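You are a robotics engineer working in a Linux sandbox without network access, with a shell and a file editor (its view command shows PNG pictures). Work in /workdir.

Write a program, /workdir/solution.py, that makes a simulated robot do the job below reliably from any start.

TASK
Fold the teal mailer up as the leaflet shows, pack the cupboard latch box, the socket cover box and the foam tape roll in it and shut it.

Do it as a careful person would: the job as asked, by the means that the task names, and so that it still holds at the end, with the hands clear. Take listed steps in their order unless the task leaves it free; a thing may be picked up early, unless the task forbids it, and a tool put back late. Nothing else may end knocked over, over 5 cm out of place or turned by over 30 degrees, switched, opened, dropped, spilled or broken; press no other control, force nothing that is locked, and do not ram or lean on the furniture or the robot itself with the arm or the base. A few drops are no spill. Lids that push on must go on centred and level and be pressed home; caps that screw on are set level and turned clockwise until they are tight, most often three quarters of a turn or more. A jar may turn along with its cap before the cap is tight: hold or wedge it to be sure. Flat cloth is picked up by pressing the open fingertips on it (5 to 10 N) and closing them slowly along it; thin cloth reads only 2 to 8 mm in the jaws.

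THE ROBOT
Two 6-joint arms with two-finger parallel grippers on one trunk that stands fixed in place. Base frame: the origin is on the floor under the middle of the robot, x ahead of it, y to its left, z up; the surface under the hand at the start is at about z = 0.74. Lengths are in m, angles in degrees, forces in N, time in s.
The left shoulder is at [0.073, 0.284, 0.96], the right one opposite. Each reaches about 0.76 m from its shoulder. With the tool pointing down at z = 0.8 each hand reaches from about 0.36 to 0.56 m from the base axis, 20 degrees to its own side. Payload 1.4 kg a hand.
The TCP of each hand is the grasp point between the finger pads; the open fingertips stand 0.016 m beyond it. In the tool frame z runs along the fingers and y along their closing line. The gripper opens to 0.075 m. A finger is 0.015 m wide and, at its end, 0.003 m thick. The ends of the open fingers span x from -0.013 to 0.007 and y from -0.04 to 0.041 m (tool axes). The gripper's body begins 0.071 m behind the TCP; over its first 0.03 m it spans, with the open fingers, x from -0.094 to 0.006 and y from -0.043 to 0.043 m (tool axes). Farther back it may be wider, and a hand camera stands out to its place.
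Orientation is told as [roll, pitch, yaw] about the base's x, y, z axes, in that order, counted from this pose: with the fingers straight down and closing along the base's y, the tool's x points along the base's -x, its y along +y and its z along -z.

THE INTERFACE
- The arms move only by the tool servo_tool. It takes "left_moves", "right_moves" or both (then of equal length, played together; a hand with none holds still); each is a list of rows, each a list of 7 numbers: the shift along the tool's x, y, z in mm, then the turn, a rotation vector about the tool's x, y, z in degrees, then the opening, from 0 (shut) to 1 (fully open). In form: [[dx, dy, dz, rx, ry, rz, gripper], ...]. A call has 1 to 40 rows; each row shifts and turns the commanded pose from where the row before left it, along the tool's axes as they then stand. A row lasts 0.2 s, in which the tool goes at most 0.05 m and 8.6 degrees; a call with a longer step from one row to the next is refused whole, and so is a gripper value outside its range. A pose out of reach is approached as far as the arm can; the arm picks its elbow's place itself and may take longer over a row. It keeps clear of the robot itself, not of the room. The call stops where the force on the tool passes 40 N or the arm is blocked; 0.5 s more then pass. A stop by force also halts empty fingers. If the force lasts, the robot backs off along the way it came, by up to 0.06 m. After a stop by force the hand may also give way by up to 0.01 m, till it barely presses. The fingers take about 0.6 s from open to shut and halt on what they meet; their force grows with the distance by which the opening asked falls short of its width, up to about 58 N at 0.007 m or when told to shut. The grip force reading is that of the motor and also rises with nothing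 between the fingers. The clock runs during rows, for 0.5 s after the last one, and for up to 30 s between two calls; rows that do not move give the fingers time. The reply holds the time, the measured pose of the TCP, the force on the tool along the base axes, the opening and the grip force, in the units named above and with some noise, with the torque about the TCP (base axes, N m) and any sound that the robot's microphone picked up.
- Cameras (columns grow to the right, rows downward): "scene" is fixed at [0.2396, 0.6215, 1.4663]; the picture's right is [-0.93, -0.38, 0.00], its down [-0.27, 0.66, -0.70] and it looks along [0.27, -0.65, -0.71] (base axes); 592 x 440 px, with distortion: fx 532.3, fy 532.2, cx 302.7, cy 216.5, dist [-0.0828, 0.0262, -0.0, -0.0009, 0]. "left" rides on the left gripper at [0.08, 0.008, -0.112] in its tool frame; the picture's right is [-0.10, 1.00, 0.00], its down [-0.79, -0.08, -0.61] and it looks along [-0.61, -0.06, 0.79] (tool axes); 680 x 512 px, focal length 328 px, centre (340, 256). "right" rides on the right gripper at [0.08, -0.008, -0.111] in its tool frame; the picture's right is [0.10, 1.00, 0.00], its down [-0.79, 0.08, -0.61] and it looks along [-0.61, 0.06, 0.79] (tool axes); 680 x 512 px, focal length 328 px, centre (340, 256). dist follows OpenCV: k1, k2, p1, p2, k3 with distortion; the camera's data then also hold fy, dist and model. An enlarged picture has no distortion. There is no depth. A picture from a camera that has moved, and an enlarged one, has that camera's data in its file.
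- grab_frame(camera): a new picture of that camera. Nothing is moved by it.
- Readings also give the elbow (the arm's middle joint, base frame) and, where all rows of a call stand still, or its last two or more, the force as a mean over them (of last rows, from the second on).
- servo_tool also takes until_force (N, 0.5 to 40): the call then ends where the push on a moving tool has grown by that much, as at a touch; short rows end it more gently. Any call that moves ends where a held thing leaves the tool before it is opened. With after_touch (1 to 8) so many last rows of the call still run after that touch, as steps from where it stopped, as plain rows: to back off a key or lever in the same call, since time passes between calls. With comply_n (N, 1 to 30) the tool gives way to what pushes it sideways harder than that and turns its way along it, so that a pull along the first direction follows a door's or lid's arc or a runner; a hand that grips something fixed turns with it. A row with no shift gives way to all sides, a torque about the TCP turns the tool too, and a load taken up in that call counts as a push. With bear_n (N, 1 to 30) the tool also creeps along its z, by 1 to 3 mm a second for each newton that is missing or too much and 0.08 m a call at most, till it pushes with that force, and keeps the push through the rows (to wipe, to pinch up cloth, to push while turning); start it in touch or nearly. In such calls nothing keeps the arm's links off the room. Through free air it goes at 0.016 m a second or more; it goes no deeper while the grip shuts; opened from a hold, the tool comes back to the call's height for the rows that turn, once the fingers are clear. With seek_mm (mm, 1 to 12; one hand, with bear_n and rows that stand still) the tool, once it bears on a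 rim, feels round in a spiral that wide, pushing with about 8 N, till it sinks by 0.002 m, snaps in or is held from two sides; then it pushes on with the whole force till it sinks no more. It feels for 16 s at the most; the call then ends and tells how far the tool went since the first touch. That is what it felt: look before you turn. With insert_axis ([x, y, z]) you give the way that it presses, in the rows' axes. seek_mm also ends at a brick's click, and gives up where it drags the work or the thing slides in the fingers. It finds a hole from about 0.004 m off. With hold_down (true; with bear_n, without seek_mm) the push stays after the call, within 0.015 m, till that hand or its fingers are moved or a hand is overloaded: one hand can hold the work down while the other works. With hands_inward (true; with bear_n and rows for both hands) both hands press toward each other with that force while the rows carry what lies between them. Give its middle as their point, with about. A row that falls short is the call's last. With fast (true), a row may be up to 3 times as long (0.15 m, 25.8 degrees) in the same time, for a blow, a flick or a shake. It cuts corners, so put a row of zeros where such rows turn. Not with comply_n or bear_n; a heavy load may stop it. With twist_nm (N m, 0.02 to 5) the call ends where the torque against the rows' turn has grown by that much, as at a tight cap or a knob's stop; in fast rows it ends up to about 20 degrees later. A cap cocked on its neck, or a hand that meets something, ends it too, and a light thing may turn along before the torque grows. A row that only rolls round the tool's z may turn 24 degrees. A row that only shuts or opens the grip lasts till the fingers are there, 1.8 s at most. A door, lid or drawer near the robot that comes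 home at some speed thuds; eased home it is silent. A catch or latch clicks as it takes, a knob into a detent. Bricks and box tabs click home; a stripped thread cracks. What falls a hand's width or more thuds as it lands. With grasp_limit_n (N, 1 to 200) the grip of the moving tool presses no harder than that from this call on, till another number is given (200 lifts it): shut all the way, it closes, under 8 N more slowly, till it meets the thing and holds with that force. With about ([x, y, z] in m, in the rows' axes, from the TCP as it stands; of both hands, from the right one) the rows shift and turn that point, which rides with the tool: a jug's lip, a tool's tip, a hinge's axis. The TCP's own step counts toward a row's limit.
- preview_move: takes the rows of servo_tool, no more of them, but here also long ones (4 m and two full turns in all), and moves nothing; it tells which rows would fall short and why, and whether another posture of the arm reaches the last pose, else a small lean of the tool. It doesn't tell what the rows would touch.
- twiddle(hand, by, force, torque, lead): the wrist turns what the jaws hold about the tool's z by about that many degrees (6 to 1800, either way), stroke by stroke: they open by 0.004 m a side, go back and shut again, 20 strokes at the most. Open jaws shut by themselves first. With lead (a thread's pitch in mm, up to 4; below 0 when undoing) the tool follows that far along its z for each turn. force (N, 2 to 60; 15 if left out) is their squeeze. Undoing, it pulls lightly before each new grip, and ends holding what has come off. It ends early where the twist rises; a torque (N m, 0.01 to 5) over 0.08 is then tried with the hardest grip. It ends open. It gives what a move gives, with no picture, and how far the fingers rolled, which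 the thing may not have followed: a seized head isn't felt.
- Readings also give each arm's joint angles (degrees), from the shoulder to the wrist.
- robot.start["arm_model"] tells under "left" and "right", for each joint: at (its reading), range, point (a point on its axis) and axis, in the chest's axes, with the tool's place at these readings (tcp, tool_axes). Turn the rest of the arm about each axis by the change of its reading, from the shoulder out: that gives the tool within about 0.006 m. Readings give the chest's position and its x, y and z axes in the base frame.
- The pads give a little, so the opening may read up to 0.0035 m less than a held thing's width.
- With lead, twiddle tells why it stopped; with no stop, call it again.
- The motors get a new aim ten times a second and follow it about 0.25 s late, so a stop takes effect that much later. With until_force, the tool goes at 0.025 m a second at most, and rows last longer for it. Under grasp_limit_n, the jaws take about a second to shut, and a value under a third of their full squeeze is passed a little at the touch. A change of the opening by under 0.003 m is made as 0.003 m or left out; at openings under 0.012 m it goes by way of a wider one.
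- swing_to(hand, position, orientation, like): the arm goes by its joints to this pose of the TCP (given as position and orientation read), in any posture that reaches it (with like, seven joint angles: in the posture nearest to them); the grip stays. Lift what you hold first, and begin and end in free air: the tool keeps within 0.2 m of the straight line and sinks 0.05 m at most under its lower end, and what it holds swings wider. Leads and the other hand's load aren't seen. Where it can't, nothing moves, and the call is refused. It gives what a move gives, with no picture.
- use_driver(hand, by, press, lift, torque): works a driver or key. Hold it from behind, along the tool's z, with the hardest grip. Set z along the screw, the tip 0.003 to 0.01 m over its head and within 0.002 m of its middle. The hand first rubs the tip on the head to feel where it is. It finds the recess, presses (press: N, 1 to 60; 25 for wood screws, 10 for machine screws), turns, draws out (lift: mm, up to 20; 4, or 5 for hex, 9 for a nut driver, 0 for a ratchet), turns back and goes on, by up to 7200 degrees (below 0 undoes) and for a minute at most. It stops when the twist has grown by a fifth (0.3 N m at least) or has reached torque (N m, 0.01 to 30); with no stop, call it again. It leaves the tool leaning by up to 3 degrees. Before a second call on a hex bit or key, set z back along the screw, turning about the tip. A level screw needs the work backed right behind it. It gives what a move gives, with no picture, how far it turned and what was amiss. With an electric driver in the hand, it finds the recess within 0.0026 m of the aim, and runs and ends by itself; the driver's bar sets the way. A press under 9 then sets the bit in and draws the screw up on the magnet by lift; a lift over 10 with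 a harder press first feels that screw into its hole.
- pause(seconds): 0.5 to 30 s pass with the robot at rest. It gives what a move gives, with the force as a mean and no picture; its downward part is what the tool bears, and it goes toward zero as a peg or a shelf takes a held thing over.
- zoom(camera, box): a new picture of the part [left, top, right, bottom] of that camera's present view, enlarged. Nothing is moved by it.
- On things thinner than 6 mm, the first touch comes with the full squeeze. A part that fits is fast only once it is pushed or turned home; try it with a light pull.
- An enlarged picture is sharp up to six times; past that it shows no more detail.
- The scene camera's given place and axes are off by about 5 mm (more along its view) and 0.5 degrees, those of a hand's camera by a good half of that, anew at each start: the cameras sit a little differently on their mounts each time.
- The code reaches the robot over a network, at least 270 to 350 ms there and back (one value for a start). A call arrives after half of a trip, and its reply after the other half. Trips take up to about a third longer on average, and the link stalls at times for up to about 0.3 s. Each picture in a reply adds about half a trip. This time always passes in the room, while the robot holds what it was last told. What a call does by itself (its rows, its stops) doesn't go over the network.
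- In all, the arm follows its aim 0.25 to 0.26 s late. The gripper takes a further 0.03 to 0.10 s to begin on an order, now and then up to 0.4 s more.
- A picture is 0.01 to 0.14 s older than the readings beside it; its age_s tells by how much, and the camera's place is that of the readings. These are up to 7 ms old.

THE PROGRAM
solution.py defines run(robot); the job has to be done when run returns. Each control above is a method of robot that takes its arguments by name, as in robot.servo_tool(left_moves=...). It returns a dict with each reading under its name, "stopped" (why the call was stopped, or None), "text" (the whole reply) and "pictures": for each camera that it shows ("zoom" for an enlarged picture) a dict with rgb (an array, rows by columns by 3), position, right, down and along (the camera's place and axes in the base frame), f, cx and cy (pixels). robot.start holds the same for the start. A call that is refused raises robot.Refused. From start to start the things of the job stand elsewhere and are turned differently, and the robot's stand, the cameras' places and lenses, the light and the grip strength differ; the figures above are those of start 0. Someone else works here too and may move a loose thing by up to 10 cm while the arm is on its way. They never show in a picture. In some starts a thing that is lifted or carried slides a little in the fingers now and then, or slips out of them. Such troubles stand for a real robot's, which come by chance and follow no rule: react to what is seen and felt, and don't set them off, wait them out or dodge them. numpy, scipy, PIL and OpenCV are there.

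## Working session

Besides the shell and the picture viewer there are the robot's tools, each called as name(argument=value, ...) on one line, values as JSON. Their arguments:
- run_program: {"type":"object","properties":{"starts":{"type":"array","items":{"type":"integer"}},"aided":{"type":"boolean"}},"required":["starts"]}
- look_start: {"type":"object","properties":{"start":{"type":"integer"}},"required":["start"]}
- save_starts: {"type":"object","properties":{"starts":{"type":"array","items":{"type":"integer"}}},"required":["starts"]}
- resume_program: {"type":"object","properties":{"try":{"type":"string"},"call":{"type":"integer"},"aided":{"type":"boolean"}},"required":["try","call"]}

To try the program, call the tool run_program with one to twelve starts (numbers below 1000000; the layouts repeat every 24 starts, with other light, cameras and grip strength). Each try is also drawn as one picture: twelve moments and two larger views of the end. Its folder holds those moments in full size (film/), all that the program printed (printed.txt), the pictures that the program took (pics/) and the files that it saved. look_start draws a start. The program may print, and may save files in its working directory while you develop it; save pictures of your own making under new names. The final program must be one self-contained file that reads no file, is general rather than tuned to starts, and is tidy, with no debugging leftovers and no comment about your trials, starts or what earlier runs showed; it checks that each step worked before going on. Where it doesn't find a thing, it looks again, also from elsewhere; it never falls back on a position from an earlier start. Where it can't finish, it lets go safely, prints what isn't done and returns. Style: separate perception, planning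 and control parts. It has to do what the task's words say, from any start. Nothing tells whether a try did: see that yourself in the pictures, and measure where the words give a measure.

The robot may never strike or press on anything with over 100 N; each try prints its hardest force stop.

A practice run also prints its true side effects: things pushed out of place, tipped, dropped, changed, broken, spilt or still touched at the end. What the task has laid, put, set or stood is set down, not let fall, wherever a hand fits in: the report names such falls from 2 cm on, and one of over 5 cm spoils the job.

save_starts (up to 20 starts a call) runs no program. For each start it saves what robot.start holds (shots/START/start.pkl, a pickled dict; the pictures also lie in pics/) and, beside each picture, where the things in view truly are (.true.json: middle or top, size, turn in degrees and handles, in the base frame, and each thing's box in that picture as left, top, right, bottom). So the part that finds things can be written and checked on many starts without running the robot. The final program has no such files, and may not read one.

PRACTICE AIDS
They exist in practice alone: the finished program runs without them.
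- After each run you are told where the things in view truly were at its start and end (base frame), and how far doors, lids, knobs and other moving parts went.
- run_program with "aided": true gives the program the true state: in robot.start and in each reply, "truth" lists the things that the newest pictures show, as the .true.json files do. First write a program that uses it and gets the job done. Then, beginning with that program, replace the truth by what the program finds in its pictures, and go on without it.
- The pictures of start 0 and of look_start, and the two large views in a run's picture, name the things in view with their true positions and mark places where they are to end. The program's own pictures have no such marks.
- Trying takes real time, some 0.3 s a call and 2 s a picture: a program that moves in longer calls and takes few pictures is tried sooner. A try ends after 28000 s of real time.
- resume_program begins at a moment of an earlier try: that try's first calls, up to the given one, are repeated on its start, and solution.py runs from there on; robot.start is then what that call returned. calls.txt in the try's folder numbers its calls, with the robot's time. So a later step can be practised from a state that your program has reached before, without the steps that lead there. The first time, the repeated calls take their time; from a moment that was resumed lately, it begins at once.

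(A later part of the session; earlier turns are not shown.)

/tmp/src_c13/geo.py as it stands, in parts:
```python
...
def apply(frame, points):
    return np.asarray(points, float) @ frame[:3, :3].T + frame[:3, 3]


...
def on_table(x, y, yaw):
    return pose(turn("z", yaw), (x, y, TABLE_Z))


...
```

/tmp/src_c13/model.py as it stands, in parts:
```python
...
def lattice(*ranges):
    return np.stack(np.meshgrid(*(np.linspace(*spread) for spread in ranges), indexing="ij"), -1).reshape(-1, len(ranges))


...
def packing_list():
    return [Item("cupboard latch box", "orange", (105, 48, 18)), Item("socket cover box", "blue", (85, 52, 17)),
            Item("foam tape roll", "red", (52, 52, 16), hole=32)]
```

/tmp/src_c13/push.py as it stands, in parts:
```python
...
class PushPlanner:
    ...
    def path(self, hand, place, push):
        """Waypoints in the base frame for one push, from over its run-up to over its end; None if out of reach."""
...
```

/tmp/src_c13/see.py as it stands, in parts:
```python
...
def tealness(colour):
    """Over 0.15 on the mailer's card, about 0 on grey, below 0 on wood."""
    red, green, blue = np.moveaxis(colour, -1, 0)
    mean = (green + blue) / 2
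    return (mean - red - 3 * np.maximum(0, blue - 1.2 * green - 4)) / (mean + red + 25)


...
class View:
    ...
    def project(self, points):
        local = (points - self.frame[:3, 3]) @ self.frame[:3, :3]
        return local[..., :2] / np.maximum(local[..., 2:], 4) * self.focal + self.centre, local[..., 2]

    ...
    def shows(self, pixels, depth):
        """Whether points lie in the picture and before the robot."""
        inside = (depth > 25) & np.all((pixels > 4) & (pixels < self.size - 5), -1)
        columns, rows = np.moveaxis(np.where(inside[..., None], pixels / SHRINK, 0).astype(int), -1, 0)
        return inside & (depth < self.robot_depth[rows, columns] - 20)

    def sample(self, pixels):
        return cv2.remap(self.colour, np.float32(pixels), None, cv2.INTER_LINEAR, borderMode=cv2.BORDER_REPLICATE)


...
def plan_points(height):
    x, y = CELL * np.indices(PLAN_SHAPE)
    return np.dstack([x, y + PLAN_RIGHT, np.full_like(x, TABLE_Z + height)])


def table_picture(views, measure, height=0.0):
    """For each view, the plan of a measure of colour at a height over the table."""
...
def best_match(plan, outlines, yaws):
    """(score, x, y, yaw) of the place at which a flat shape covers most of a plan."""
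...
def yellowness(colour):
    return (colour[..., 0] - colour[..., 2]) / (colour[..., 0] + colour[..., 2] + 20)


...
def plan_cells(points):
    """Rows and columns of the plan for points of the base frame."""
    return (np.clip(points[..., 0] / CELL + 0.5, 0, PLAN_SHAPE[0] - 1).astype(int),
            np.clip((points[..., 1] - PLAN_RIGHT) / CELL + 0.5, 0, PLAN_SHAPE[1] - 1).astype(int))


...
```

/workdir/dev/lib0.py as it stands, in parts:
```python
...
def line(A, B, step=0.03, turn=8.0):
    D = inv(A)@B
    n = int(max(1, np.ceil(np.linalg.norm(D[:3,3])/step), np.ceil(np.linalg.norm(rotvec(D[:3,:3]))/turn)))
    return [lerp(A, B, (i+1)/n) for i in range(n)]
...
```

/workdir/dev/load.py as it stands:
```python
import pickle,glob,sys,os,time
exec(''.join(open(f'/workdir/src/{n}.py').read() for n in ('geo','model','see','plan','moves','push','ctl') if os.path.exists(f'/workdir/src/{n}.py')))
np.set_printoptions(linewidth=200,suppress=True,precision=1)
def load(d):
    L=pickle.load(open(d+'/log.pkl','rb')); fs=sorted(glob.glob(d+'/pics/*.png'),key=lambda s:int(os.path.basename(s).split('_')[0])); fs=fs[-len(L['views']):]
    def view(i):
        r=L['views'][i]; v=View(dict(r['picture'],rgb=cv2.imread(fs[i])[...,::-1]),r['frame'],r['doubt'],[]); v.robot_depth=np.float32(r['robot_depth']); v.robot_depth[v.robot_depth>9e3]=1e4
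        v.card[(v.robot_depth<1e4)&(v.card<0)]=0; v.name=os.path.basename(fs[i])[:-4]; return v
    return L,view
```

```bash
cd /workdir; cat > dev/sights.py <<'E'
"""collect sight views with truth -> /tmp/sights.pkl"""
exec(open('/workdir/dev/load.py').read())
import re
out=[]
for d in sorted(glob.glob('/workdir/runs/0[5-9]*')):
    if not os.path.exists(d+'/log.pkl'): continue
    rows=[]
    for l in open(d+'/log.txt'):
        m=re.match(r'\d+ sight v(\d+) (.{6}) (True|False) \[\s*(\S+)\s+(\S+)\s*\] (\S+) err \[\s*(\S+)\s+(\S+)\s*\] (\S+) z (\S+)',l)
        if m:
            g=m.groups(); f=lambda s: float(s.rstrip(']'))
            rows.append((int(g[0]),g[1],g[2]=='True',f(g[3]),f(g[4]),f(g[5]),f(g[6]),f(g[7]),f(g[8]),f(g[9])))
    if not rows: continue
    try: L,view=load(d)
    except Exception as e: print(d,e); continue
    for r in rows:
        try: v=view(r[0])
        except Exception as e: continue
        if not v.name.endswith(('left','right')): continue
        out.append(dict(d=d,i=r[0],item=r[1],ok=r[2],guess=r[3:6],true=(r[3]-r[6],r[4]-r[7],r[5]-r[8],r[9]),name=v.name))
pickle.dump(out,open('/tmp/sights.pkl','wb')); print(len(out))
E
time python3 dev/sights.py
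```

```text
Traceback (most recent call last):
  File "/workdir/dev/sights.py", line 8, in <module>
    for l in open(d+'/log.txt'):
             ~~~~^^^^^^^^^^^^^^
FileNotFoundError: [Errno 2] No such file or directory: '/workdir/runs/054_start1/log.txt'

real	0m0.715s
user	0m0.733s
sys	0m0.072s
```

```bash
cd /workdir; sed -i "s/if not os.path.exists(d+'\/log.pkl'): continue/if not os.path.exists(d+'\/log.pkl') or not os.path.exists(d+'\/log.txt'): continue/" dev/sights.py; time python3 dev/sights.py
cat > /tmp/t2.py <<'E'
exec(open('/workdir/dev/load.py').read())
S=pickle.load(open('/tmp/sights.pkl','rb')); items={i.name[:6]:i for i in packing_list()}
cache={}; out=[]
for s in S:
    if s['d'] not in cache: cache={s['d']:load(s['d'])[1]}
    v=cache[s['d']](s['i']); it=items[s['item']]; x,y,yaw,z=s['true']
    if not .745<z<.80: continue
    P=on_table(x,y,yaw); top=z*1000-740+it.size[2]/2
    if it.round: a=np.radians(np.arange(0,360,12)); pts=np.c_[21*np.cos(a),21*np.sin(a),np.full(30,top)]
    else: pts=lattice((-it.size[0]/2+7,it.size[0]/2-7,10),(-it.size[1]/2+7,it.size[1]/2-7,5),(top,top,1))
    px,dp=v.project(apply(P,pts)); ok=v.shows(px,dp)
    if ok.mean()<.5: continue
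    c=v.sample(px[None])[0][ok]
    a=np.radians(np.arange(0,360,6)); ring=np.c_[90*np.cos(a),90*np.sin(a),np.zeros(60)]
    px,dp=v.project(apply(P,ring)); ok2=v.shows(px,dp); g=v.sample(px[None])[0][ok2]
    out.append(dict(s,c=c,g=g,intray=abs(y)<60 and s['i']>100))
pickle.dump(out,open('/tmp/cols.pkl','wb')); print(len(out))
E
time python3 /tmp/t2.py
```

```text
748
740
real	0m17.347s
user	0m15.801s
sys	0m0.527s

real	0m13.594s
user	0m13.510s
sys	0m0.260s
```

```bash
cd /workdir; cat > /tmp/t3.py <<'E'
import pickle,numpy as np
from PIL import Image,ImageDraw
O=pickle.load(open('/tmp/cols.pkl','rb'))
im=Image.new('RGB',(900,900),'white'); D=ImageDraw.Draw(im)
def pt(c): 
    r,g,b=c; m=max(r,1); return (50+800*min(g/m,1.05),850-800*min(b/m,1.05))
for t in np.arange(0,1.01,.1):
    D.line([50+800*t,50,50+800*t,850],fill='#ddd'); D.line([50,850-800*t,850,850-800*t],fill='#ddd'); D.text((45+800*t,860),f'{t:.1f}',fill='black'); D.text((20,845-800*t),f'{t:.1f}',fill='black')
for o in O:
    for c in o['g'][::3]:
        if c[0]>c[2] and c[0]>25: x,y=pt(c); D.point((x,y),fill='gray')
for o in O:
    if o['item']=='socket': continue
    c=np.median(o['c'],0); x,y=pt(c); col={'cupboa':'orange','foam t':'red'}[o['item']]
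    if o['intray']: col={'cupboa':'green','foam t':'purple'}[o['item']]
    D.ellipse([x-3,y-3,x+3,y+3],fill=col,outline=None if o['ok'] else 'black')
im.save('/workdir/dev/a.png')
E
python3 /tmp/t3.py
```

```text
(no output)
```

View /workdir/dev/a.png

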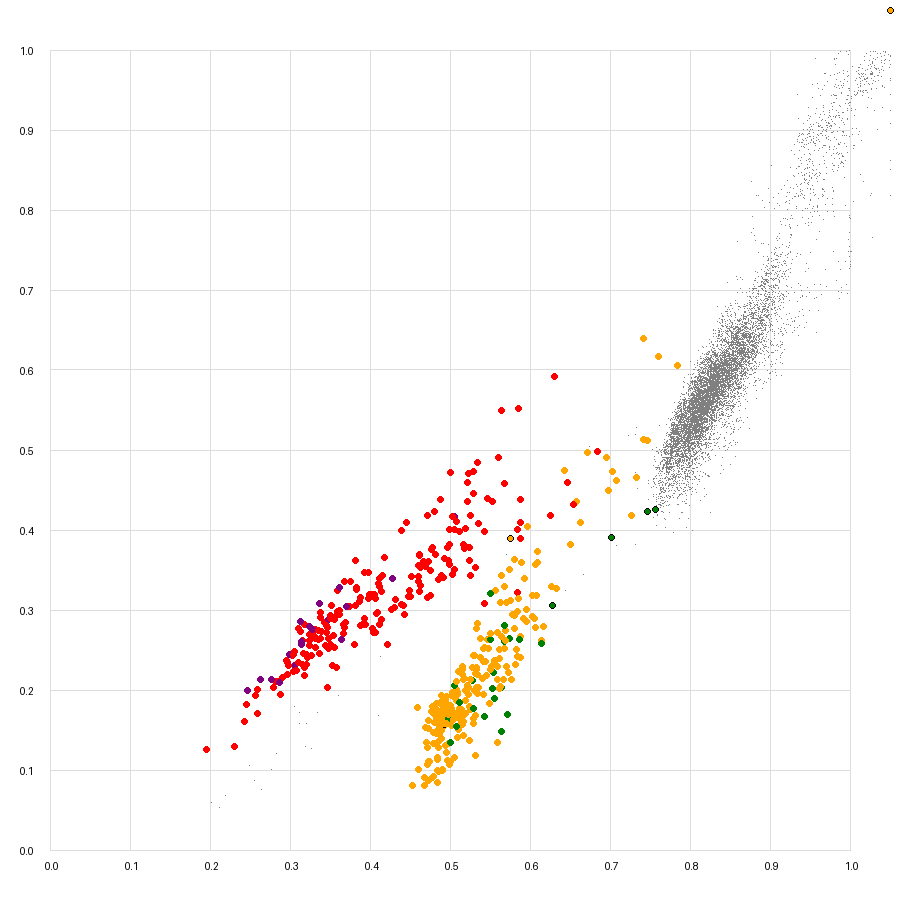

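```bash
cd /workdir; grep "sight" runs/070_start26/log.txt | cut -c1-110 | head -12; cat > /tmp/t1.py <<'E'
exec(open('/workdir/dev/load.py').read())
L,view=load('/workdir/runs/070_start26')
print([view(i).name for i in range(131,139)])
E
python3 /tmp/t1.py
```

```text
135 sight v28 socket True [ 460. -474.] 52 err [-2. -3.] 0 z 0.748
137 sight v29 socket True [ 461. -473.] 52 err [-1. -2.] 0 z 0.748
152 sight v30 socket True [ 398. -488.] 0 err [-4.  0.] 0 z 0.748
157 sight v31 cupboa True [528. 350.] 88 err [-1.  4.] -1 z 0.749
160 sight v32 cupboa True [528. 348.] 88 err [-1.  2.] -1 z 0.749
177 sight v33 cupboa True [414. 488.] 0 err [-2.  4.] -1 z 0.749
180 sight v34 foam t True [ 411. -282.] 0 err [-1.  0.] 0 z 0.748
183 sight v35 foam t True [ 412. -282.] 0 err [0. 0.] 0 z 0.748
200 sight v36 foam t True [ 520. -487.] 0 err [ 0. -1.] 0 z 0.748
977 sight v126 cupboa True [413. 488.] 0 err [-3.  4.] -2 z 0.749
980 sight v127 cupboa True [416. 488.] 2 err [-0.  4.] 1 z 0.749
1007 sight v131 cupboa False [401.  -2.] 90 err [2. 2.] 0 z 0.752
['679_left', '680_scene', '683_left', '686_left', '689_left', '692_left', '695_right', '696_scene']
```

```bash
cd /workdir; cat > /tmp/t4.py <<'E'
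exec(open('/workdir/dev/load.py').read())
S=pickle.load(open('/tmp/cols.pkl','rb')); items={i.name[:6]:i for i in packing_list()}
def mk(add,th,wd):
    def lk(item, colour):
        red, green, blue = np.moveaxis(colour, -1, 0)
        top = np.maximum(np.maximum(red, green), blue) + add
        warmth = (1.5 * (red - green) - 0.5 * (red - blue)) / top
        yellow = (green - blue) / np.maximum(red - blue, 10)
        measure = {"orange": np.minimum((warmth - th) / wd, (yellow - 0.2) / 0.06),
                   "red": np.minimum((warmth - 0.22) / 0.08, (0.24 - yellow) / 0.06),
                   "blue": ((blue - green) / top - 0.1) / 0.06}[item.colour]
        ground = np.clip(np.maximum(yellowness(colour) - 0.06, tealness(colour) - 0.05) / 0.1, 0, 1)
        return np.clip(measure, -ground, 1)
    return lk
V=[mk(20,.17,.06),mk(6,.17,.06),mk(6,.16,.06),mk(6,.15,.07)]
PP=plan_points(0)
def scores(lk,item,views,level,xy):
    plans = np.maximum(0, table_picture(views, lambda colour: lk(item, colour), level + item.size[2]))
    plans -= np.maximum(0, [cv2.blur(np.nan_to_num(plan), (61, 61)) - 0.1 for plan in plans]) * 2
    plan = np.nansum(plans, 0) / np.sqrt(np.maximum(1, np.isfinite(plans).sum(0)))
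    d=np.linalg.norm(PP[...,:2]-xy,axis=2); ys=[0] if item.round else range(0,180,30)
    r,c=plan_cells(np.array([*xy,0])); sl=(slice(max(0,r-45),r+45),slice(max(0,c-45),c+45))
    return best_match((plan*(d<75))[sl],[item.top],[0] if item.round else range(0,180,15))[0],best_match((plan*(d>75)*(d<180))[sl],[item.top],ys)[0]
cache={}; R=[]
for s in S:
    if s['item']!='cupboa' and not s['intray'] and hash(s['name'])%3: continue
    if s['d'] not in cache: cache={s['d']:load(s['d'])[1]}
    v=cache[s['d']](s['i']); it=items[s['item']]; x,y,yaw,z=s['true']
    R.append((s['d'][-11:],s['i'],s['item'],s['intray'],[scores(lk,it,[v],z*1000-740-it.size[2]/2,(x,y)) for lk in V]))
pickle.dump(R,open('/tmp/sc.pkl','wb'))
np.set_printoptions(precision=2)
for n in items:
  for tray in (False,True):
    A=np.array([r[4] for r in R if r[2]==n and r[3]==tray]); print(n,tray,len(A))
    for k in range(len(V)): print('  ',k,np.sort(A[:,k,0])[:8],np.sort(A[:,k,1])[-5:])
E
time python3 /tmp/t4.py
```

```text
cupboa False 258
   0 [0.02 0.09 0.25 0.26 0.26 0.28 0.3  0.33] [0. 0. 0. 0. 0.]
   1 [0.02 0.1  0.27 0.27 0.27 0.29 0.3  0.34] [0. 0. 0. 0. 0.]
   2 [0.02 0.1  0.27 0.27 0.28 0.29 0.3  0.34] [0. 0. 0. 0. 0.]
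   3 [0.02 0.1  0.27 0.27 0.28 0.3  0.3  0.34] [0. 0. 0. 0. 0.]
cupboa True 25
   0 [0.15 0.21 0.21 0.23 0.5  0.52 0.55 0.56] [0. 0. 0. 0. 0.]
   1 [0.27 0.38 0.41 0.51 0.61 0.67 0.7  0.71] [0. 0. 0. 0. 0.]
   2 [0.31 0.43 0.46 0.57 0.64 0.7  0.72 0.74] [0. 0. 0. 0. 0.]
   3 [0.34 0.45 0.49 0.6  0.65 0.71 0.74 0.75] [0. 0. 0. 0. 0.]
socket False 85
   0 [0.44 0.53 0.54 0.54 0.56 0.59 0.6  0.6 ] [0.   0.   0.   0.   0.04]
   1 [0.47 0.57 0.58 0.59 0.6  0.62 0.64 0.64] [0.   0.   0.   0.   0.05]
   2 [0.47 0.57 0.58 0.59 0.6  0.62 0.64 0.64] [0.   0.   0.   0.   0.05]
   3 [0.47 0.57 0.58 0.59 0.6  0.62 0.64 0.64] [0.   0.   0.   0.   0.05]
socket True 19
   0 [0.61 0.7  0.71 0.72 0.72 0.73 0.73 0.74] [0.   0.   0.   0.03 0.03]
   1 [0.66 0.73 0.75 0.75 0.76 0.77 0.78 0.78] [0.   0.   0.05 0.21 0.22]
   2 [0.66 0.73 0.75 0.75 0.76 0.77 0.78 0.78] [0.   0.   0.05 0.21 0.22]
   3 [0.66 0.73 0.75 0.75 0.76 0.77 0.78 0.78] [0.   0.   0.05 0.21 0.22]
foam t False 82
   0 [0.52 0.54 0.55 0.55 0.56 0.56 0.56 0.56] [0. 0. 0. 0. 0.]
   1 [0.52 0.54 0.55 0.55 0.56 0.56 0.56 0.56] [0. 0. 0. 0. 0.]
   2 [0.52 0.54 0.55 0.55 0.56 0.56 0.56 0.56] [0. 0. 0. 0. 0.]
   3 [0.52 0.54 0.55 0.55 0.56 0.56 0.56 0.56] [0. 0. 0. 0. 0.]
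foam t True 19
   0 [0.58 0.58 0.59 0.59 0.61 0.61 0.61 0.61] [0. 0. 0. 0. 0.]
   1 [0.6  0.61 0.61 0.61 0.61 0.63 0.63 0.63] [0. 0. 0. 0. 0.]
   2 [0.6  0.61 0.61 0.61 0.61 0.63 0.63 0.63] [0. 0. 0. 0. 0.]
   3 [0.6  0.61 0.61 0.61 0.61 0.63 0.63 0.63] [0. 0. 0. 0. 0.]
real	0m47.431s
user	0m46.751s
sys	0m0.442s
```

```bash
cd /workdir; cat > /tmp/t5.py <<'E'
exec(open('/workdir/dev/load.py').read())
from PIL import Image,ImageDraw
R=pickle.load(open('/tmp/sc.pkl','rb')); S=pickle.load(open('/tmp/cols.pkl','rb'))
R=sorted([r for r in R if r[2]=='cupboa'],key=lambda r:r[4][2][0])[:12]
out=Image.new('RGB',(340*4,256*3))
for k,r in enumerate(R):
    s=[s for s in S if s['d'][-11:]==r[0] and s['i']==r[1]][0]
    im=Image.open(s['d']+'/pics/'+s['name']+'.png').resize((340,256)); ImageDraw.Draw(im).text((3,3),f"{s['d'][14:]} v{r[1]} {r[4][2][0]:.2f} {s['ok']}",fill='yellow'); out.paste(im,(340*(k%4),256*(k//4)))
out.save('dev/a.png')
E
python3 /tmp/t5.py
```

```text
(no output)
```

View /workdir/dev/a.png

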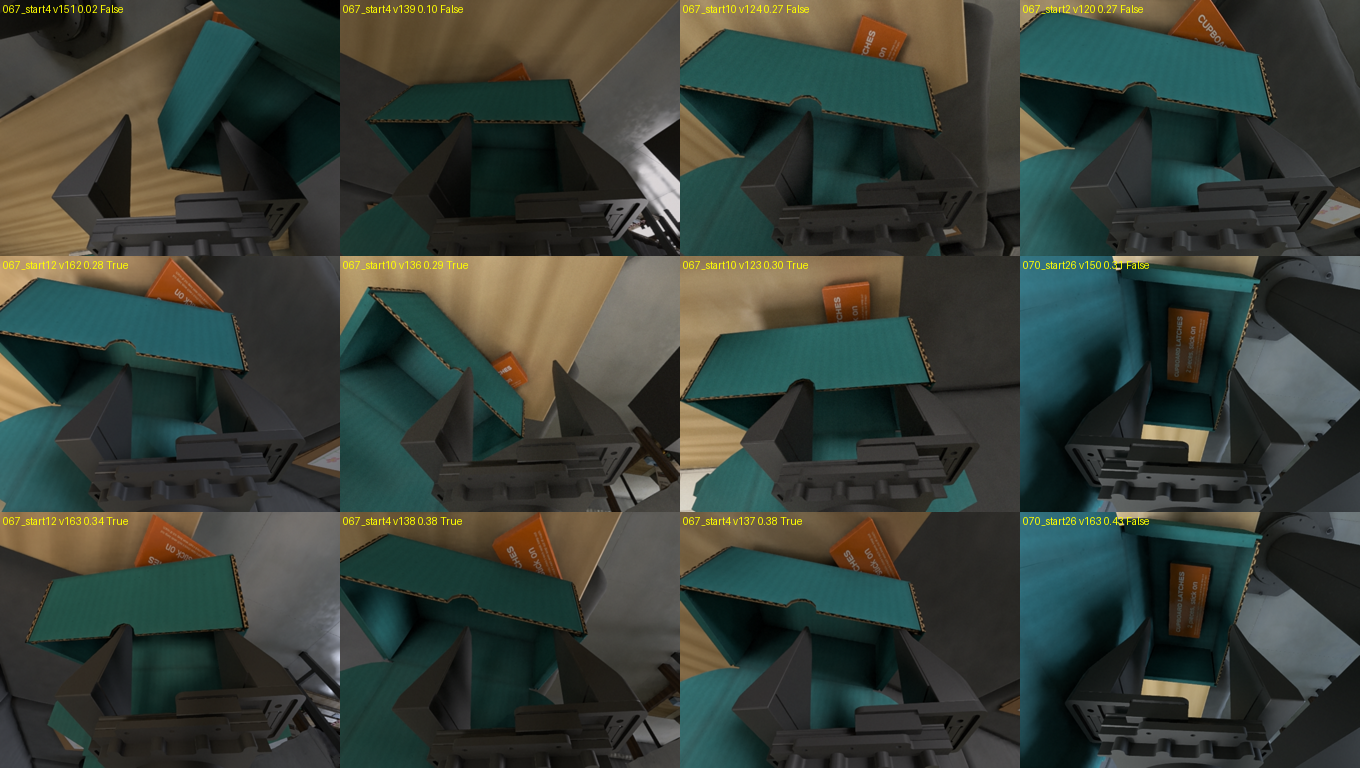

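```bash
cd /workdir; cat src/plan.py
```

```text
# ======================================================================= planning: postures and routes

STAND_FRONT = 165.0  # the robot's own stand reaches nearly this far forward
MIRROR = np.diag([1.0, -1.0, 1.0, 1.0])
SIGHT_ORIGIN = np.array([80.0, 0.0, -112.0])  # a hand's camera, in its tool frame
SIGHT_LINE = unit([-0.33, 0.0, 0.94])         # the middle of what the fingers leave of its view


class Waypoint(NamedTuple):
    """A tool pose, the force with which a point of the hand is to push there, and the opening (None: as it is)."""

    tool: np.ndarray
    push: tuple = (0, 0, 0)
    opening: float = None
    contact: tuple = FINGERTIPS


def lean(yaw=0.0, roll=0.0, pitch=0.0):
    """Fingers down and turned by yaw; then roll > 0 points them toward +Y, pitch > 0 toward +X."""
    return turn("y", -pitch) @ turn("x", roll) @ turn("z", yaw) @ FINGERS_DOWN


def fingertip(point, rotation, across=0.0, along=0.0):
    """Tool pose that puts the fingertips (or a spot that far off them along the tool's y and x) at a point."""
    return pose(rotation, np.asarray(point, float) - rotation @ [along, across, TIP])


def backed(tool, distance):
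    return tool @ pose(None, (0, 0, -distance))


def for_hand(hand, tool):
    """A pose written for the left hand, mirrored for the right one."""
    return tool if hand == "left" else MIRROR @ tool @ MIRROR


def standby(hand):
    return for_hand(hand, pose(lean(), (345, 310, 930)))


def posture_for(arm, goal, slack=3.0):
    """Joint angles that reach a pose with some slack to the limits and clear of the stand, or None."""
    kinematics = arm.kinematics
    wrist = apply(goal, (-44, 0, -150)) - kinematics.points[0]
    corners = apply(goal, [(95, 0, -111), (6, 45, -90), (6, -45, -90), (-94, 45, -90), (-94, -45, -90), (-44, 0, -190)])
    if np.linalg.norm(wrist) > 590 or np.any((corners[:, 0] < STAND_FRONT) & (corners[:, 2] < 900)):
        return None
    guess = np.array([np.degrees(np.arctan2(wrist[1], wrist[0])) * kinematics.axes[0, 2], 30, 90, 55, 90, 0])
    seen = kinematics.forward(guess)[:3, :3].T @ goal[:3, 0]
    sense = kinematics.axes[5] @ kinematics.tool[:3, 2]
    guess[5] = np.clip(sense * np.degrees(np.arctan2(seen[1], seen[0])), -110, 110)
    angles, miss = kinematics.solve(goal, guess)
    room = np.minimum(angles - arm.offsets - kinematics.limits[:, 0], kinematics.limits[:, 1] - angles + arm.offsets)
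    return angles if miss < 0.5 and room.min() > slack and 25 < angles[2] < 165 - 2 * slack else None


class Room:
    """What the arms have to keep clear of."""

    def __init__(self):
        self.mailer = None
        self.table = None

    def spare(self, arm, angles, other_arm):
        """By how much an arm in this posture is farther than it has to be from everything."""
        tool, joints, _ = arm.kinematics.chain(angles)
        points = np.vstack(hand_parts(tool, arm.opening) + link_parts(joints)[1:] + [apply(tool, arm.load)])
        spares = [points[:, 2].min() - TABLE_Z - 30, np.maximum(points[:, 0] - STAND_FRONT, points[:, 2] - 900).min(),
                  other_arm.query(points, distance_upper_bound=100)[0].min() - 35]
        if self.mailer:
            spares.append(self.mailer.distance(points) - 14)
        if self.table:
            spares.append(self.table.leaflet_distance(points).min() - 15)
        return min(spares)


def routes(arm, end, room, other_arm):
    """Runs of postures that lead to another one, straight or by way of lifts; the short and clear ones come first."""
    start, forward = arm.posture + arm.offsets, arm.kinematics.forward
    low, high = arm.kinematics.limits.T + arm.offsets

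    def lifts(angles):
        tool = forward(angles)
        raised = [backed(tool, 50), shifted(tool, (0, 0, 80)), shifted(backed(tool, 50), (0, 60 * SIDES[arm.hand], 70))]
        return [[]] + [[np.clip(arm.kinematics.solve(goal, angles)[0], low + 4, high - 4)] for goal in raised]

    def spread(stops):
        return np.vstack([np.linspace(a, b, int(np.abs(b - a).max() / 5.5) + 2)[1:] for a, b in zip(stops, stops[1:])])

    def intrusion(postures):
        spares = np.array([room.spare(arm, angles, other_arm) for angles in postures])
        steps = np.arange(len(spares))
        allowed = np.minimum(0, np.minimum(at_start + 3 * steps, at_end + 3 * steps[::-1]) - 1)
        return (np.minimum(0, spares - allowed) ** 2).sum()

    def candidates():
        yield spread([start, end])
        middles, leaving, arriving = ([], [posture_for(arm, standby(arm.hand))]), lifts(start), lifts(end)
        yield from sorted([spread([start, *a, *b, *c, end]) for a in leaving for b in middles for c in arriving][1:], key=len)

    at_start, at_end, tight = room.spare(arm, start, other_arm), room.spare(arm, end, other_arm), []
    for route in candidates():
        cost = intrusion(route)
        if cost <= 4:
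            yield route
        else:
            tight.append((cost, route))
    yield from (route for cost, route in sorted(tight, key=lambda pair: pair[0])[:3])


def viewpoints(arm, target, room, other_arm, distances, spare=15.0):
    """Postures from which the hand's camera has a point in view."""
    found = []
    for yaw, roll, pitch in lattice((-120, 40, 5), (-54, 18, 5), (-15, 30, 4)):
        for distance in distances:
            rotation = for_hand(arm.hand, pose(lean(yaw, roll, pitch)))[:3, :3]
            angles = posture_for(arm, pose(rotation, target - rotation @ (SIGHT_ORIGIN + distance * SIGHT_LINE)), 8)
            if angles is not None and room.spare(arm, angles, other_arm) > spare:
                found.append(angles)
    return found


def varied_tour(postures, start, count):
    """So many postures that differ most from each other, in a short order."""
    postures, chosen = np.array(postures), [0]
    while len(chosen) < min(count, len(postures)):
        apart = np.linalg.norm((postures[:, None] - postures[chosen]) * (2, 2, 1, 1, 1, 0.5), axis=2)
        chosen.append(int(apart.min(1).argmax()))
    tour = [start]
    while chosen:
        nearest = min(chosen, key=lambda index: np.abs(postures[index] - tour[-1]).max())
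        chosen.remove(nearest)
        tour.append(postures[nearest])
    return tour[1:]


# ======================================================================= planning: grasps

GRASP_HEIGHT = 6.0  # of the fingertips over the bottom of a thing


def grasps(item, loose):
    """Tool poses on a thing, in its own frame, the squarest first; loose ones lean and leave it askew in the hand."""
    found = []
    for yaw in range(0, 360, 30) if item.round else (0, 180):
        for pitch, skew, roll, shift in lattice((0, 36, 5), (-20, 20, 5), (-6, 6, 3), (0, 18, 2)) if loose else [(0, 0, 0, 0)]:
            if not (item.round and (skew or shift)):
                tool = fingertip((-shift, 0, GRASP_HEIGHT + abs(roll) / 2 + pitch / 12), turn("z", skew) @ lean(0, roll, pitch))
                found.append((pitch + 1.5 * abs(skew) + 3 * abs(roll) + shift, pose(turn("z", yaw)) @ tool))
    return [tool for _, tool in sorted(found, key=lambda pair: pair[0])]


def can_grasp(arm, tool):
    return all(posture_for(arm, goal) is not None for goal in (tool, backed(tool, 70)))


def choose_grasp(arm, item, place, others, loose):
    """The squarest grasp that the arm reaches with its open hand clear of the other things, or None."""
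    for grasp in grasps(item, loose):
        hand = np.vstack(hand_parts(place @ grasp, OPEN))
        if all(thing.distance(hand[hand[:, 2] > TABLE_Z + 10]) > 6 for thing in others) and can_grasp(arm, place @ grasp):
            return grasp
    return None


def parking_place(arm, item, grasp, others, room):
    """A free place far to the arm's side, where the thing can be set down with this grasp and taken up squarely."""
    spots = lattice((265, 535, 19), (385, 565, 13), (-180, 150, 12))
    for x, y, yaw in sorted(spots, key=lambda spot: max(485 - spot[1], (spot[1] - 485) / 5) + 0.15 * abs(spot[0] - 380) + 40 * abs(cos_sin(spot[2])[1])):
        place = on_table(x, y * SIDES[arm.hand], yaw)
        hull = apply(place, item.hull)
        if (room.table.margin(hull).min() > 22 and all(thing.distance(hull) > (20 if thing is room.mailer else 45) for thing in others)
                and can_grasp(arm, place @ grasp) and choose_grasp(arm, item, place, others, False) is not None):
            return place
    raise Trouble(f"there is no room to set the {item.name} aside")
```

```bash
cd /workdir; cat src/ctl.py
```

```text
# ======================================================================= control

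STIFFNESS = np.array([80, 80, 80, 10, 10, 10.0])  # of the joints, N m per radian


class Arm:
    """What is known of one arm. 'Read' poses are the motors', the others are corrected."""

    def __init__(self, start, hand):
        self.hand = hand
        self.kinematics = Kinematics(start, hand)
        self.offsets, self.shift = np.zeros(6), np.zeros(3)
        self.opening, self.contact, self.load = OPEN, np.array(FINGERTIPS), np.zeros((0, 3))
        self.update(start)
        self.resync()
        self.adrift = False
        self.camera = inverse(self.read) @ camera_frame(start["pictures"][hand])

    def update(self, reply):
        rotation = Rotation.from_euler("xyz", reply[f"{self.hand}_orientation"], degrees=True).as_matrix()
        self.angles = np.array(reply[f"{self.hand}_joint angles"])[Kinematics.USED]
        self.width = 1000 * reply[f"{self.hand}_width"]
        self.note(pose(rotation @ FINGERS_DOWN, 1000 * np.array(reply[f"{self.hand}_position"])))

    def note(self, read):
        self.read = shifted(read, self.shift)
        self.angles = self.kinematics.solve(self.read, self.angles)[0]

    def base_shift(self, offsets, shift):
        """The arm's shift in all: the robot reads its tool's place nearly right in front of the shoulder."""
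        forward, ahead = self.kinematics.forward, np.array([0, 20, 90, 70, 90, 0.0])
        return shift + forward(ahead)[:3, 3] - forward(ahead + offsets)[:3, 3]

    def camera_model(self):
        """The camera's present pose as it depends on the arm's errors."""
        angles = self.angles
        return lambda offsets, shift: shifted(self.kinematics.forward(angles + offsets), self.base_shift(offsets, shift)) @ self.camera

    def correct(self, offsets, shift):
        self.offsets, self.shift = offsets, self.base_shift(offsets, shift)
        self.kinematics.move_base(self.shift)
        self.read, self.command = shifted(self.read, self.shift), shifted(self.command, self.shift)
        self.aim = self.kinematics.forward(self.posture + offsets)

    def resync(self):
        """Take the place where the arm has got to as its command, which the robot's own may miss by a little."""
        self.command, self.aim, self.posture, self.push, self.adrift = self.read, self.tool, self.angles, np.zeros(3), True

    @property
    def tool(self):
        return self.kinematics.forward(self.angles + self.offsets)

    @property
    def lag(self):
        """How far the fingertips are short of their aim."""
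        return apply(self.aim, FINGERTIPS) - apply(self.tool, FINGERTIPS)

    def parts(self):
        tool, joints, _ = self.kinematics.chain(self.angles + self.offsets)
        return hand_parts(tool, self.width) + link_parts(joints)

    def levers(self, angles):
        """Motion of the point that pushes, in m for a radian of each joint."""
        tool, points, axes = self.kinematics.chain(angles)
        return np.cross(axes, apply(tool, self.contact) - points) / 1000

    def give(self, direction):
        """How many mm the fingertips yield to a newton along a direction."""
        return 1000 * ((self.levers(self.angles + self.offsets) @ direction) ** 2 / STIFFNESS).sum()

    def aim_at(self, goal, push, opening, contact):
        """Command the pose that takes the tool to a corrected one, with a point of it pushing with a force."""
        angles, miss = self.kinematics.solve(goal, self.posture + self.offsets)
        if miss > 12:
            raise OutOfReach(f"a pose is out of the {self.hand} arm's reach")
        self.posture, self.aim, self.push, self.opening, self.contact = angles - self.offsets, goal, push, opening, contact
        self.command = self.kinematics.forward(self.posture + np.degrees(self.levers(angles) @ push / STIFFNESS))
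        return self.command, opening

    def commands_to(self, point, count):
        tool, now = self.aim, (self.push, self.opening, self.contact)
        then = (point.push, self.opening if point.opening is None else point.opening, point.contact)
        return [self.aim_at(between(tool, point.tool, share), *(a + share * (b - a) for a, b in zip(now, then)))
                for share in np.linspace(0, 1, count + 1)[1:]]

    def rows_needed(self, point, step):
        """The last few mm down to the table are taken slowly."""
        distance, angle = gap(self.aim, point.tool)
        now, then = (np.vstack(hand_parts(tool, self.opening)[:2])[:, 2].min() - TABLE_Z for tool in (self.aim, point.tool))
        pushing = np.linalg.norm(point.push - self.push) / 3
        return int(np.ceil(max(1, distance / step, pushing + max(angle / 7, (now - then) / 3 * (then < 4)))))


def servo_rows(commands):
    """Rows that lead from the first of these (pose, opening) pairs through the others."""
    steps = [(inverse(before) @ after, opening) for (before, _), (after, opening) in zip(commands, commands[1:])]
    return [[*map(float, step[:3, 3]), *map(float, rotation_vector(step[:3, :3])), float(np.clip(opening / OPEN, 0, 1))]
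            for step, opening in steps]


class Rig:
    """Both arms, moved along paths of corrected poses, and the cameras."""

    def __init__(self, robot, room):
        self.robot, self.room = robot, room
        self.arms = {hand: Arm(robot.start, hand) for hand in HANDS}
        self.mounts = {camera: np.eye(4) for camera in (*HANDS, "scene")}
        self.scene = {key: value for key, value in robot.start["pictures"]["scene"].items() if key != "rgb"}
        self.clicks = 0

    def __getitem__(self, hand):
        return self.arms[hand]

    def hear(self, reply):
        self.clicks += sum(line.count("click") for line in reply.get("text", "").splitlines() if "heard" in line)
        return reply

    def take(self, reply):
        for arm in self.arms.values():
            arm.update(reply)
        return self.hear(reply)

    def send(self, rows, **options):
        for first in range(0, len(next(iter(rows.values()))), 40):
            moves = {f"{hand}_moves": part[first:first + 40] for hand, part in rows.items()}
            try:
                reply = self.take(self.robot.servo_tool(**moves, **options))
            except self.robot.Refused:
                reply = None
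            if reply and reply["stopped"]:
                for arm in self.arms.values():
                    arm.resync()
                raise Stopped(reply["stopped"])
            if not reply or "out of reach" in reply["text"]:
                for hand in rows:
                    self[hand].resync()
                    self.anchor(hand)
                raise Trouble("a move fell short")

    def anchor(self, hand):
        """Give the command on record as an absolute pose: the rows, which are all relative, then count from it again."""
        arm = self[hand]
        orientation = Rotation.from_matrix(arm.command[:3, :3] @ FINGERS_DOWN.T).as_euler("xyz", degrees=True)
        try:
            reply = self.robot.swing_to(hand=hand, position=((arm.command[:3, 3] - arm.shift) / 1000).tolist(),
                                        orientation=orientation.tolist(), like=np.insert(arm.posture, 2, 0).tolist())
        except self.robot.Refused:
            reply = None
        arm.adrift = False
        if not reply or self.take(reply)["stopped"]:
            arm.resync()

    def draft(self, paths, step, shares):
        """The arms as they will be after these paths, played with a share of their pushes, and their commands on the way."""
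        arms = {hand: copy.copy(self[hand]) for hand in paths}
        commands = {hand: [(arm.command, arm.opening)] for hand, arm in arms.items()}
        for index in range(max(map(len, paths.values()))):
            points = {hand: path[min(index, len(path) - 1)] for hand, path in paths.items()}
            points = {hand: point._replace(push=shares[hand] * np.array(point.push)) for hand, point in points.items()}
            count = max(arms[hand].rows_needed(point, step) for hand, point in points.items())
            for hand, point in points.items():
                commands[hand] += arms[hand].commands_to(point, count)
        return arms, commands

    def falling_short(self, commands):
        """The hands whose commands the robot would not follow to the end."""
        moves = {f"{hand}_moves": servo_rows(part[:-1:len(part) // 40 + 1] + part[-1:]) for hand, part in commands.items()}
        text = self.hear(self.robot.preview_move(**moves))["text"]
        return [hand for hand in commands if f"{hand} hand would fall short" in text]

    def follow(self, paths, step, rest=0):
        """A push commands a pose well beyond the real one; it is eased where the robot would not accept that pose."""
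        shares = dict.fromkeys(paths, 1.0)
        for _ in range(8):
            arms, commands = self.draft(paths, step, shares)
            short = self.falling_short(commands)
            if not short:
                for hand, arm in arms.items():
                    vars(self[hand]).update(vars(arm), adrift=arm.adrift or shares[hand] < 1)
                return self.send({hand: servo_rows(part + part[-1:] * rest) for hand, part in commands.items()})
            if not any(np.any(point.push) for hand in short for point in paths[hand]):
                break
            shares.update({hand: 0.87 * shares[hand] for hand in short})
        raise OutOfReach(f"the {short[0]} arm would meet the robot or a joint's end")

    def pushes(self, hands):
        """Paths on which these hands take up again the pushes that a stop would end."""
        return [{hand: [Waypoint(arm.aim, arm.push, None, arm.contact)]}
                for hand, arm in self.arms.items() if hand in hands and np.any(arm.push)]

    def move(self, paths, step=35.0, rest=0):
        """Play paths together (hand: poses or waypoints), at most step mm a row, and then so many still rows.

        The robot stops when card slides out from between the pads or jolts the hand that holds it down;
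        that does no harm, so the move then goes on.
        """
        paths = {hand: [point if isinstance(point, Waypoint) else Waypoint(point) for point in path] for hand, path in paths.items()}
        holding = self.pushes(set(HANDS) - set(paths))
        try:
            self.follow(paths, step, rest)
        except Stopped as stop:
            harmless = ["left the tool"] + [f"({hand} hand)" for hold in holding for hand in hold]
            if not any(words in str(stop) for words in harmless) or any(len(arm.load) for arm in self.arms.values()):
                raise
            for hold in holding:
                self.follow(hold, 8)
            for hand, path in paths.items():
                self[hand].opening = self[hand].width
                paths[hand] = path[int(np.argmin([gap(self[hand].tool, point.tool)[0] for point in path])):]
            self.follow(paths, step, rest)

    def grip(self, hand, opening, limit=200):
        """Move the jaws; if their jolt stops a hand that presses on the card, that hand takes up its push again."""
        holding, rows = self.pushes([other(hand)]) + self.pushes([hand]), {hand: [[0.0] * 6 + [float(opening / OPEN)]]}
        self[hand].opening = opening
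        try:
            self.send(rows, grasp_limit_n=limit)
        except Stopped:
            if not holding:
                raise
            for hold in holding:
                self.follow(hold, 8)
            self.send(rows, grasp_limit_n=limit)
        return self[hand].width

    def wait(self, seconds):
        self.take(self.robot.pause(seconds=seconds))

    def obstacle(self, hand):
        """The other arm, as something to measure distances from."""
        return cKDTree(np.vstack(self[other(hand)].parts()))

    def swing(self, hand, angles, opening=None):
        """Go to a posture through free air."""
        arm = self[hand]
        arm.opening = arm.opening if opening is None else opening
        for route in islice(routes(arm, angles, self.room, self.obstacle(hand)), 12):
            with suppress(OutOfReach):
                self.move({hand: list(map(arm.kinematics.forward, route))}, step=45)
                break
        else:
            raise OutOfReach(f"the {hand} arm finds no way to a pose")
        if arm.adrift or np.any(np.greater(gap(arm.command, arm.read), (6.5, 1.6))):
            self.anchor(hand)

    def travel(self, hand, tool, opening=None):
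        angles = posture_for(self[hand], tool, slack=0.5)
        if angles is None:
            raise OutOfReach(f"a pose is out of the {hand} arm's reach")
        self.swing(hand, angles, opening)

    def rest(self, *hands):
        for hand in hands or HANDS:
            if gap(self[hand].aim, standby(hand))[0] > 5:
                self.travel(hand, standby(hand))

    def view(self, camera, around=None):
        """A new view; the scene camera's is enlarged if a point and a radius around it are given."""
        if around:
            local = apply(inverse(camera_frame(self.scene)), around[0])
            middle = local[:2] / local[2] * self.scene["f"] + (self.scene["cx"], self.scene["cy"])
            half = np.array([1, 0.75]) * around[1] / local[2] * self.scene["f"]
            limit = 2 * np.array([self.scene["cx"], self.scene["cy"]]) - 24
            box = [*np.clip(middle - half, 0, limit - half), *np.clip(middle + half, half, limit)]
            picture = self.hear(self.robot.zoom(camera=camera, box=[int(edge) for edge in box]))["pictures"]["zoom"]
        else:
            picture = self.hear(self.robot.grab_frame(camera=camera))["pictures"][camera]
        frame, doubt = camera_frame(picture), (1.5, 0.1)
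        if camera in HANDS:
            arm = self[camera]
            arm.note(frame @ inverse(arm.camera))
            frame, doubt = arm.tool @ arm.camera, np.array([1.0, 0.25]) * (1 + np.linalg.norm(arm.push) / 6)
        parts = [part for hand, arm in self.arms.items() for index, part in enumerate(arm.parts())
                 if hand != camera or index in SEEN_BY_OWN_CAMERA]
        return View(picture, frame @ self.mounts[camera], doubt, parts)
```

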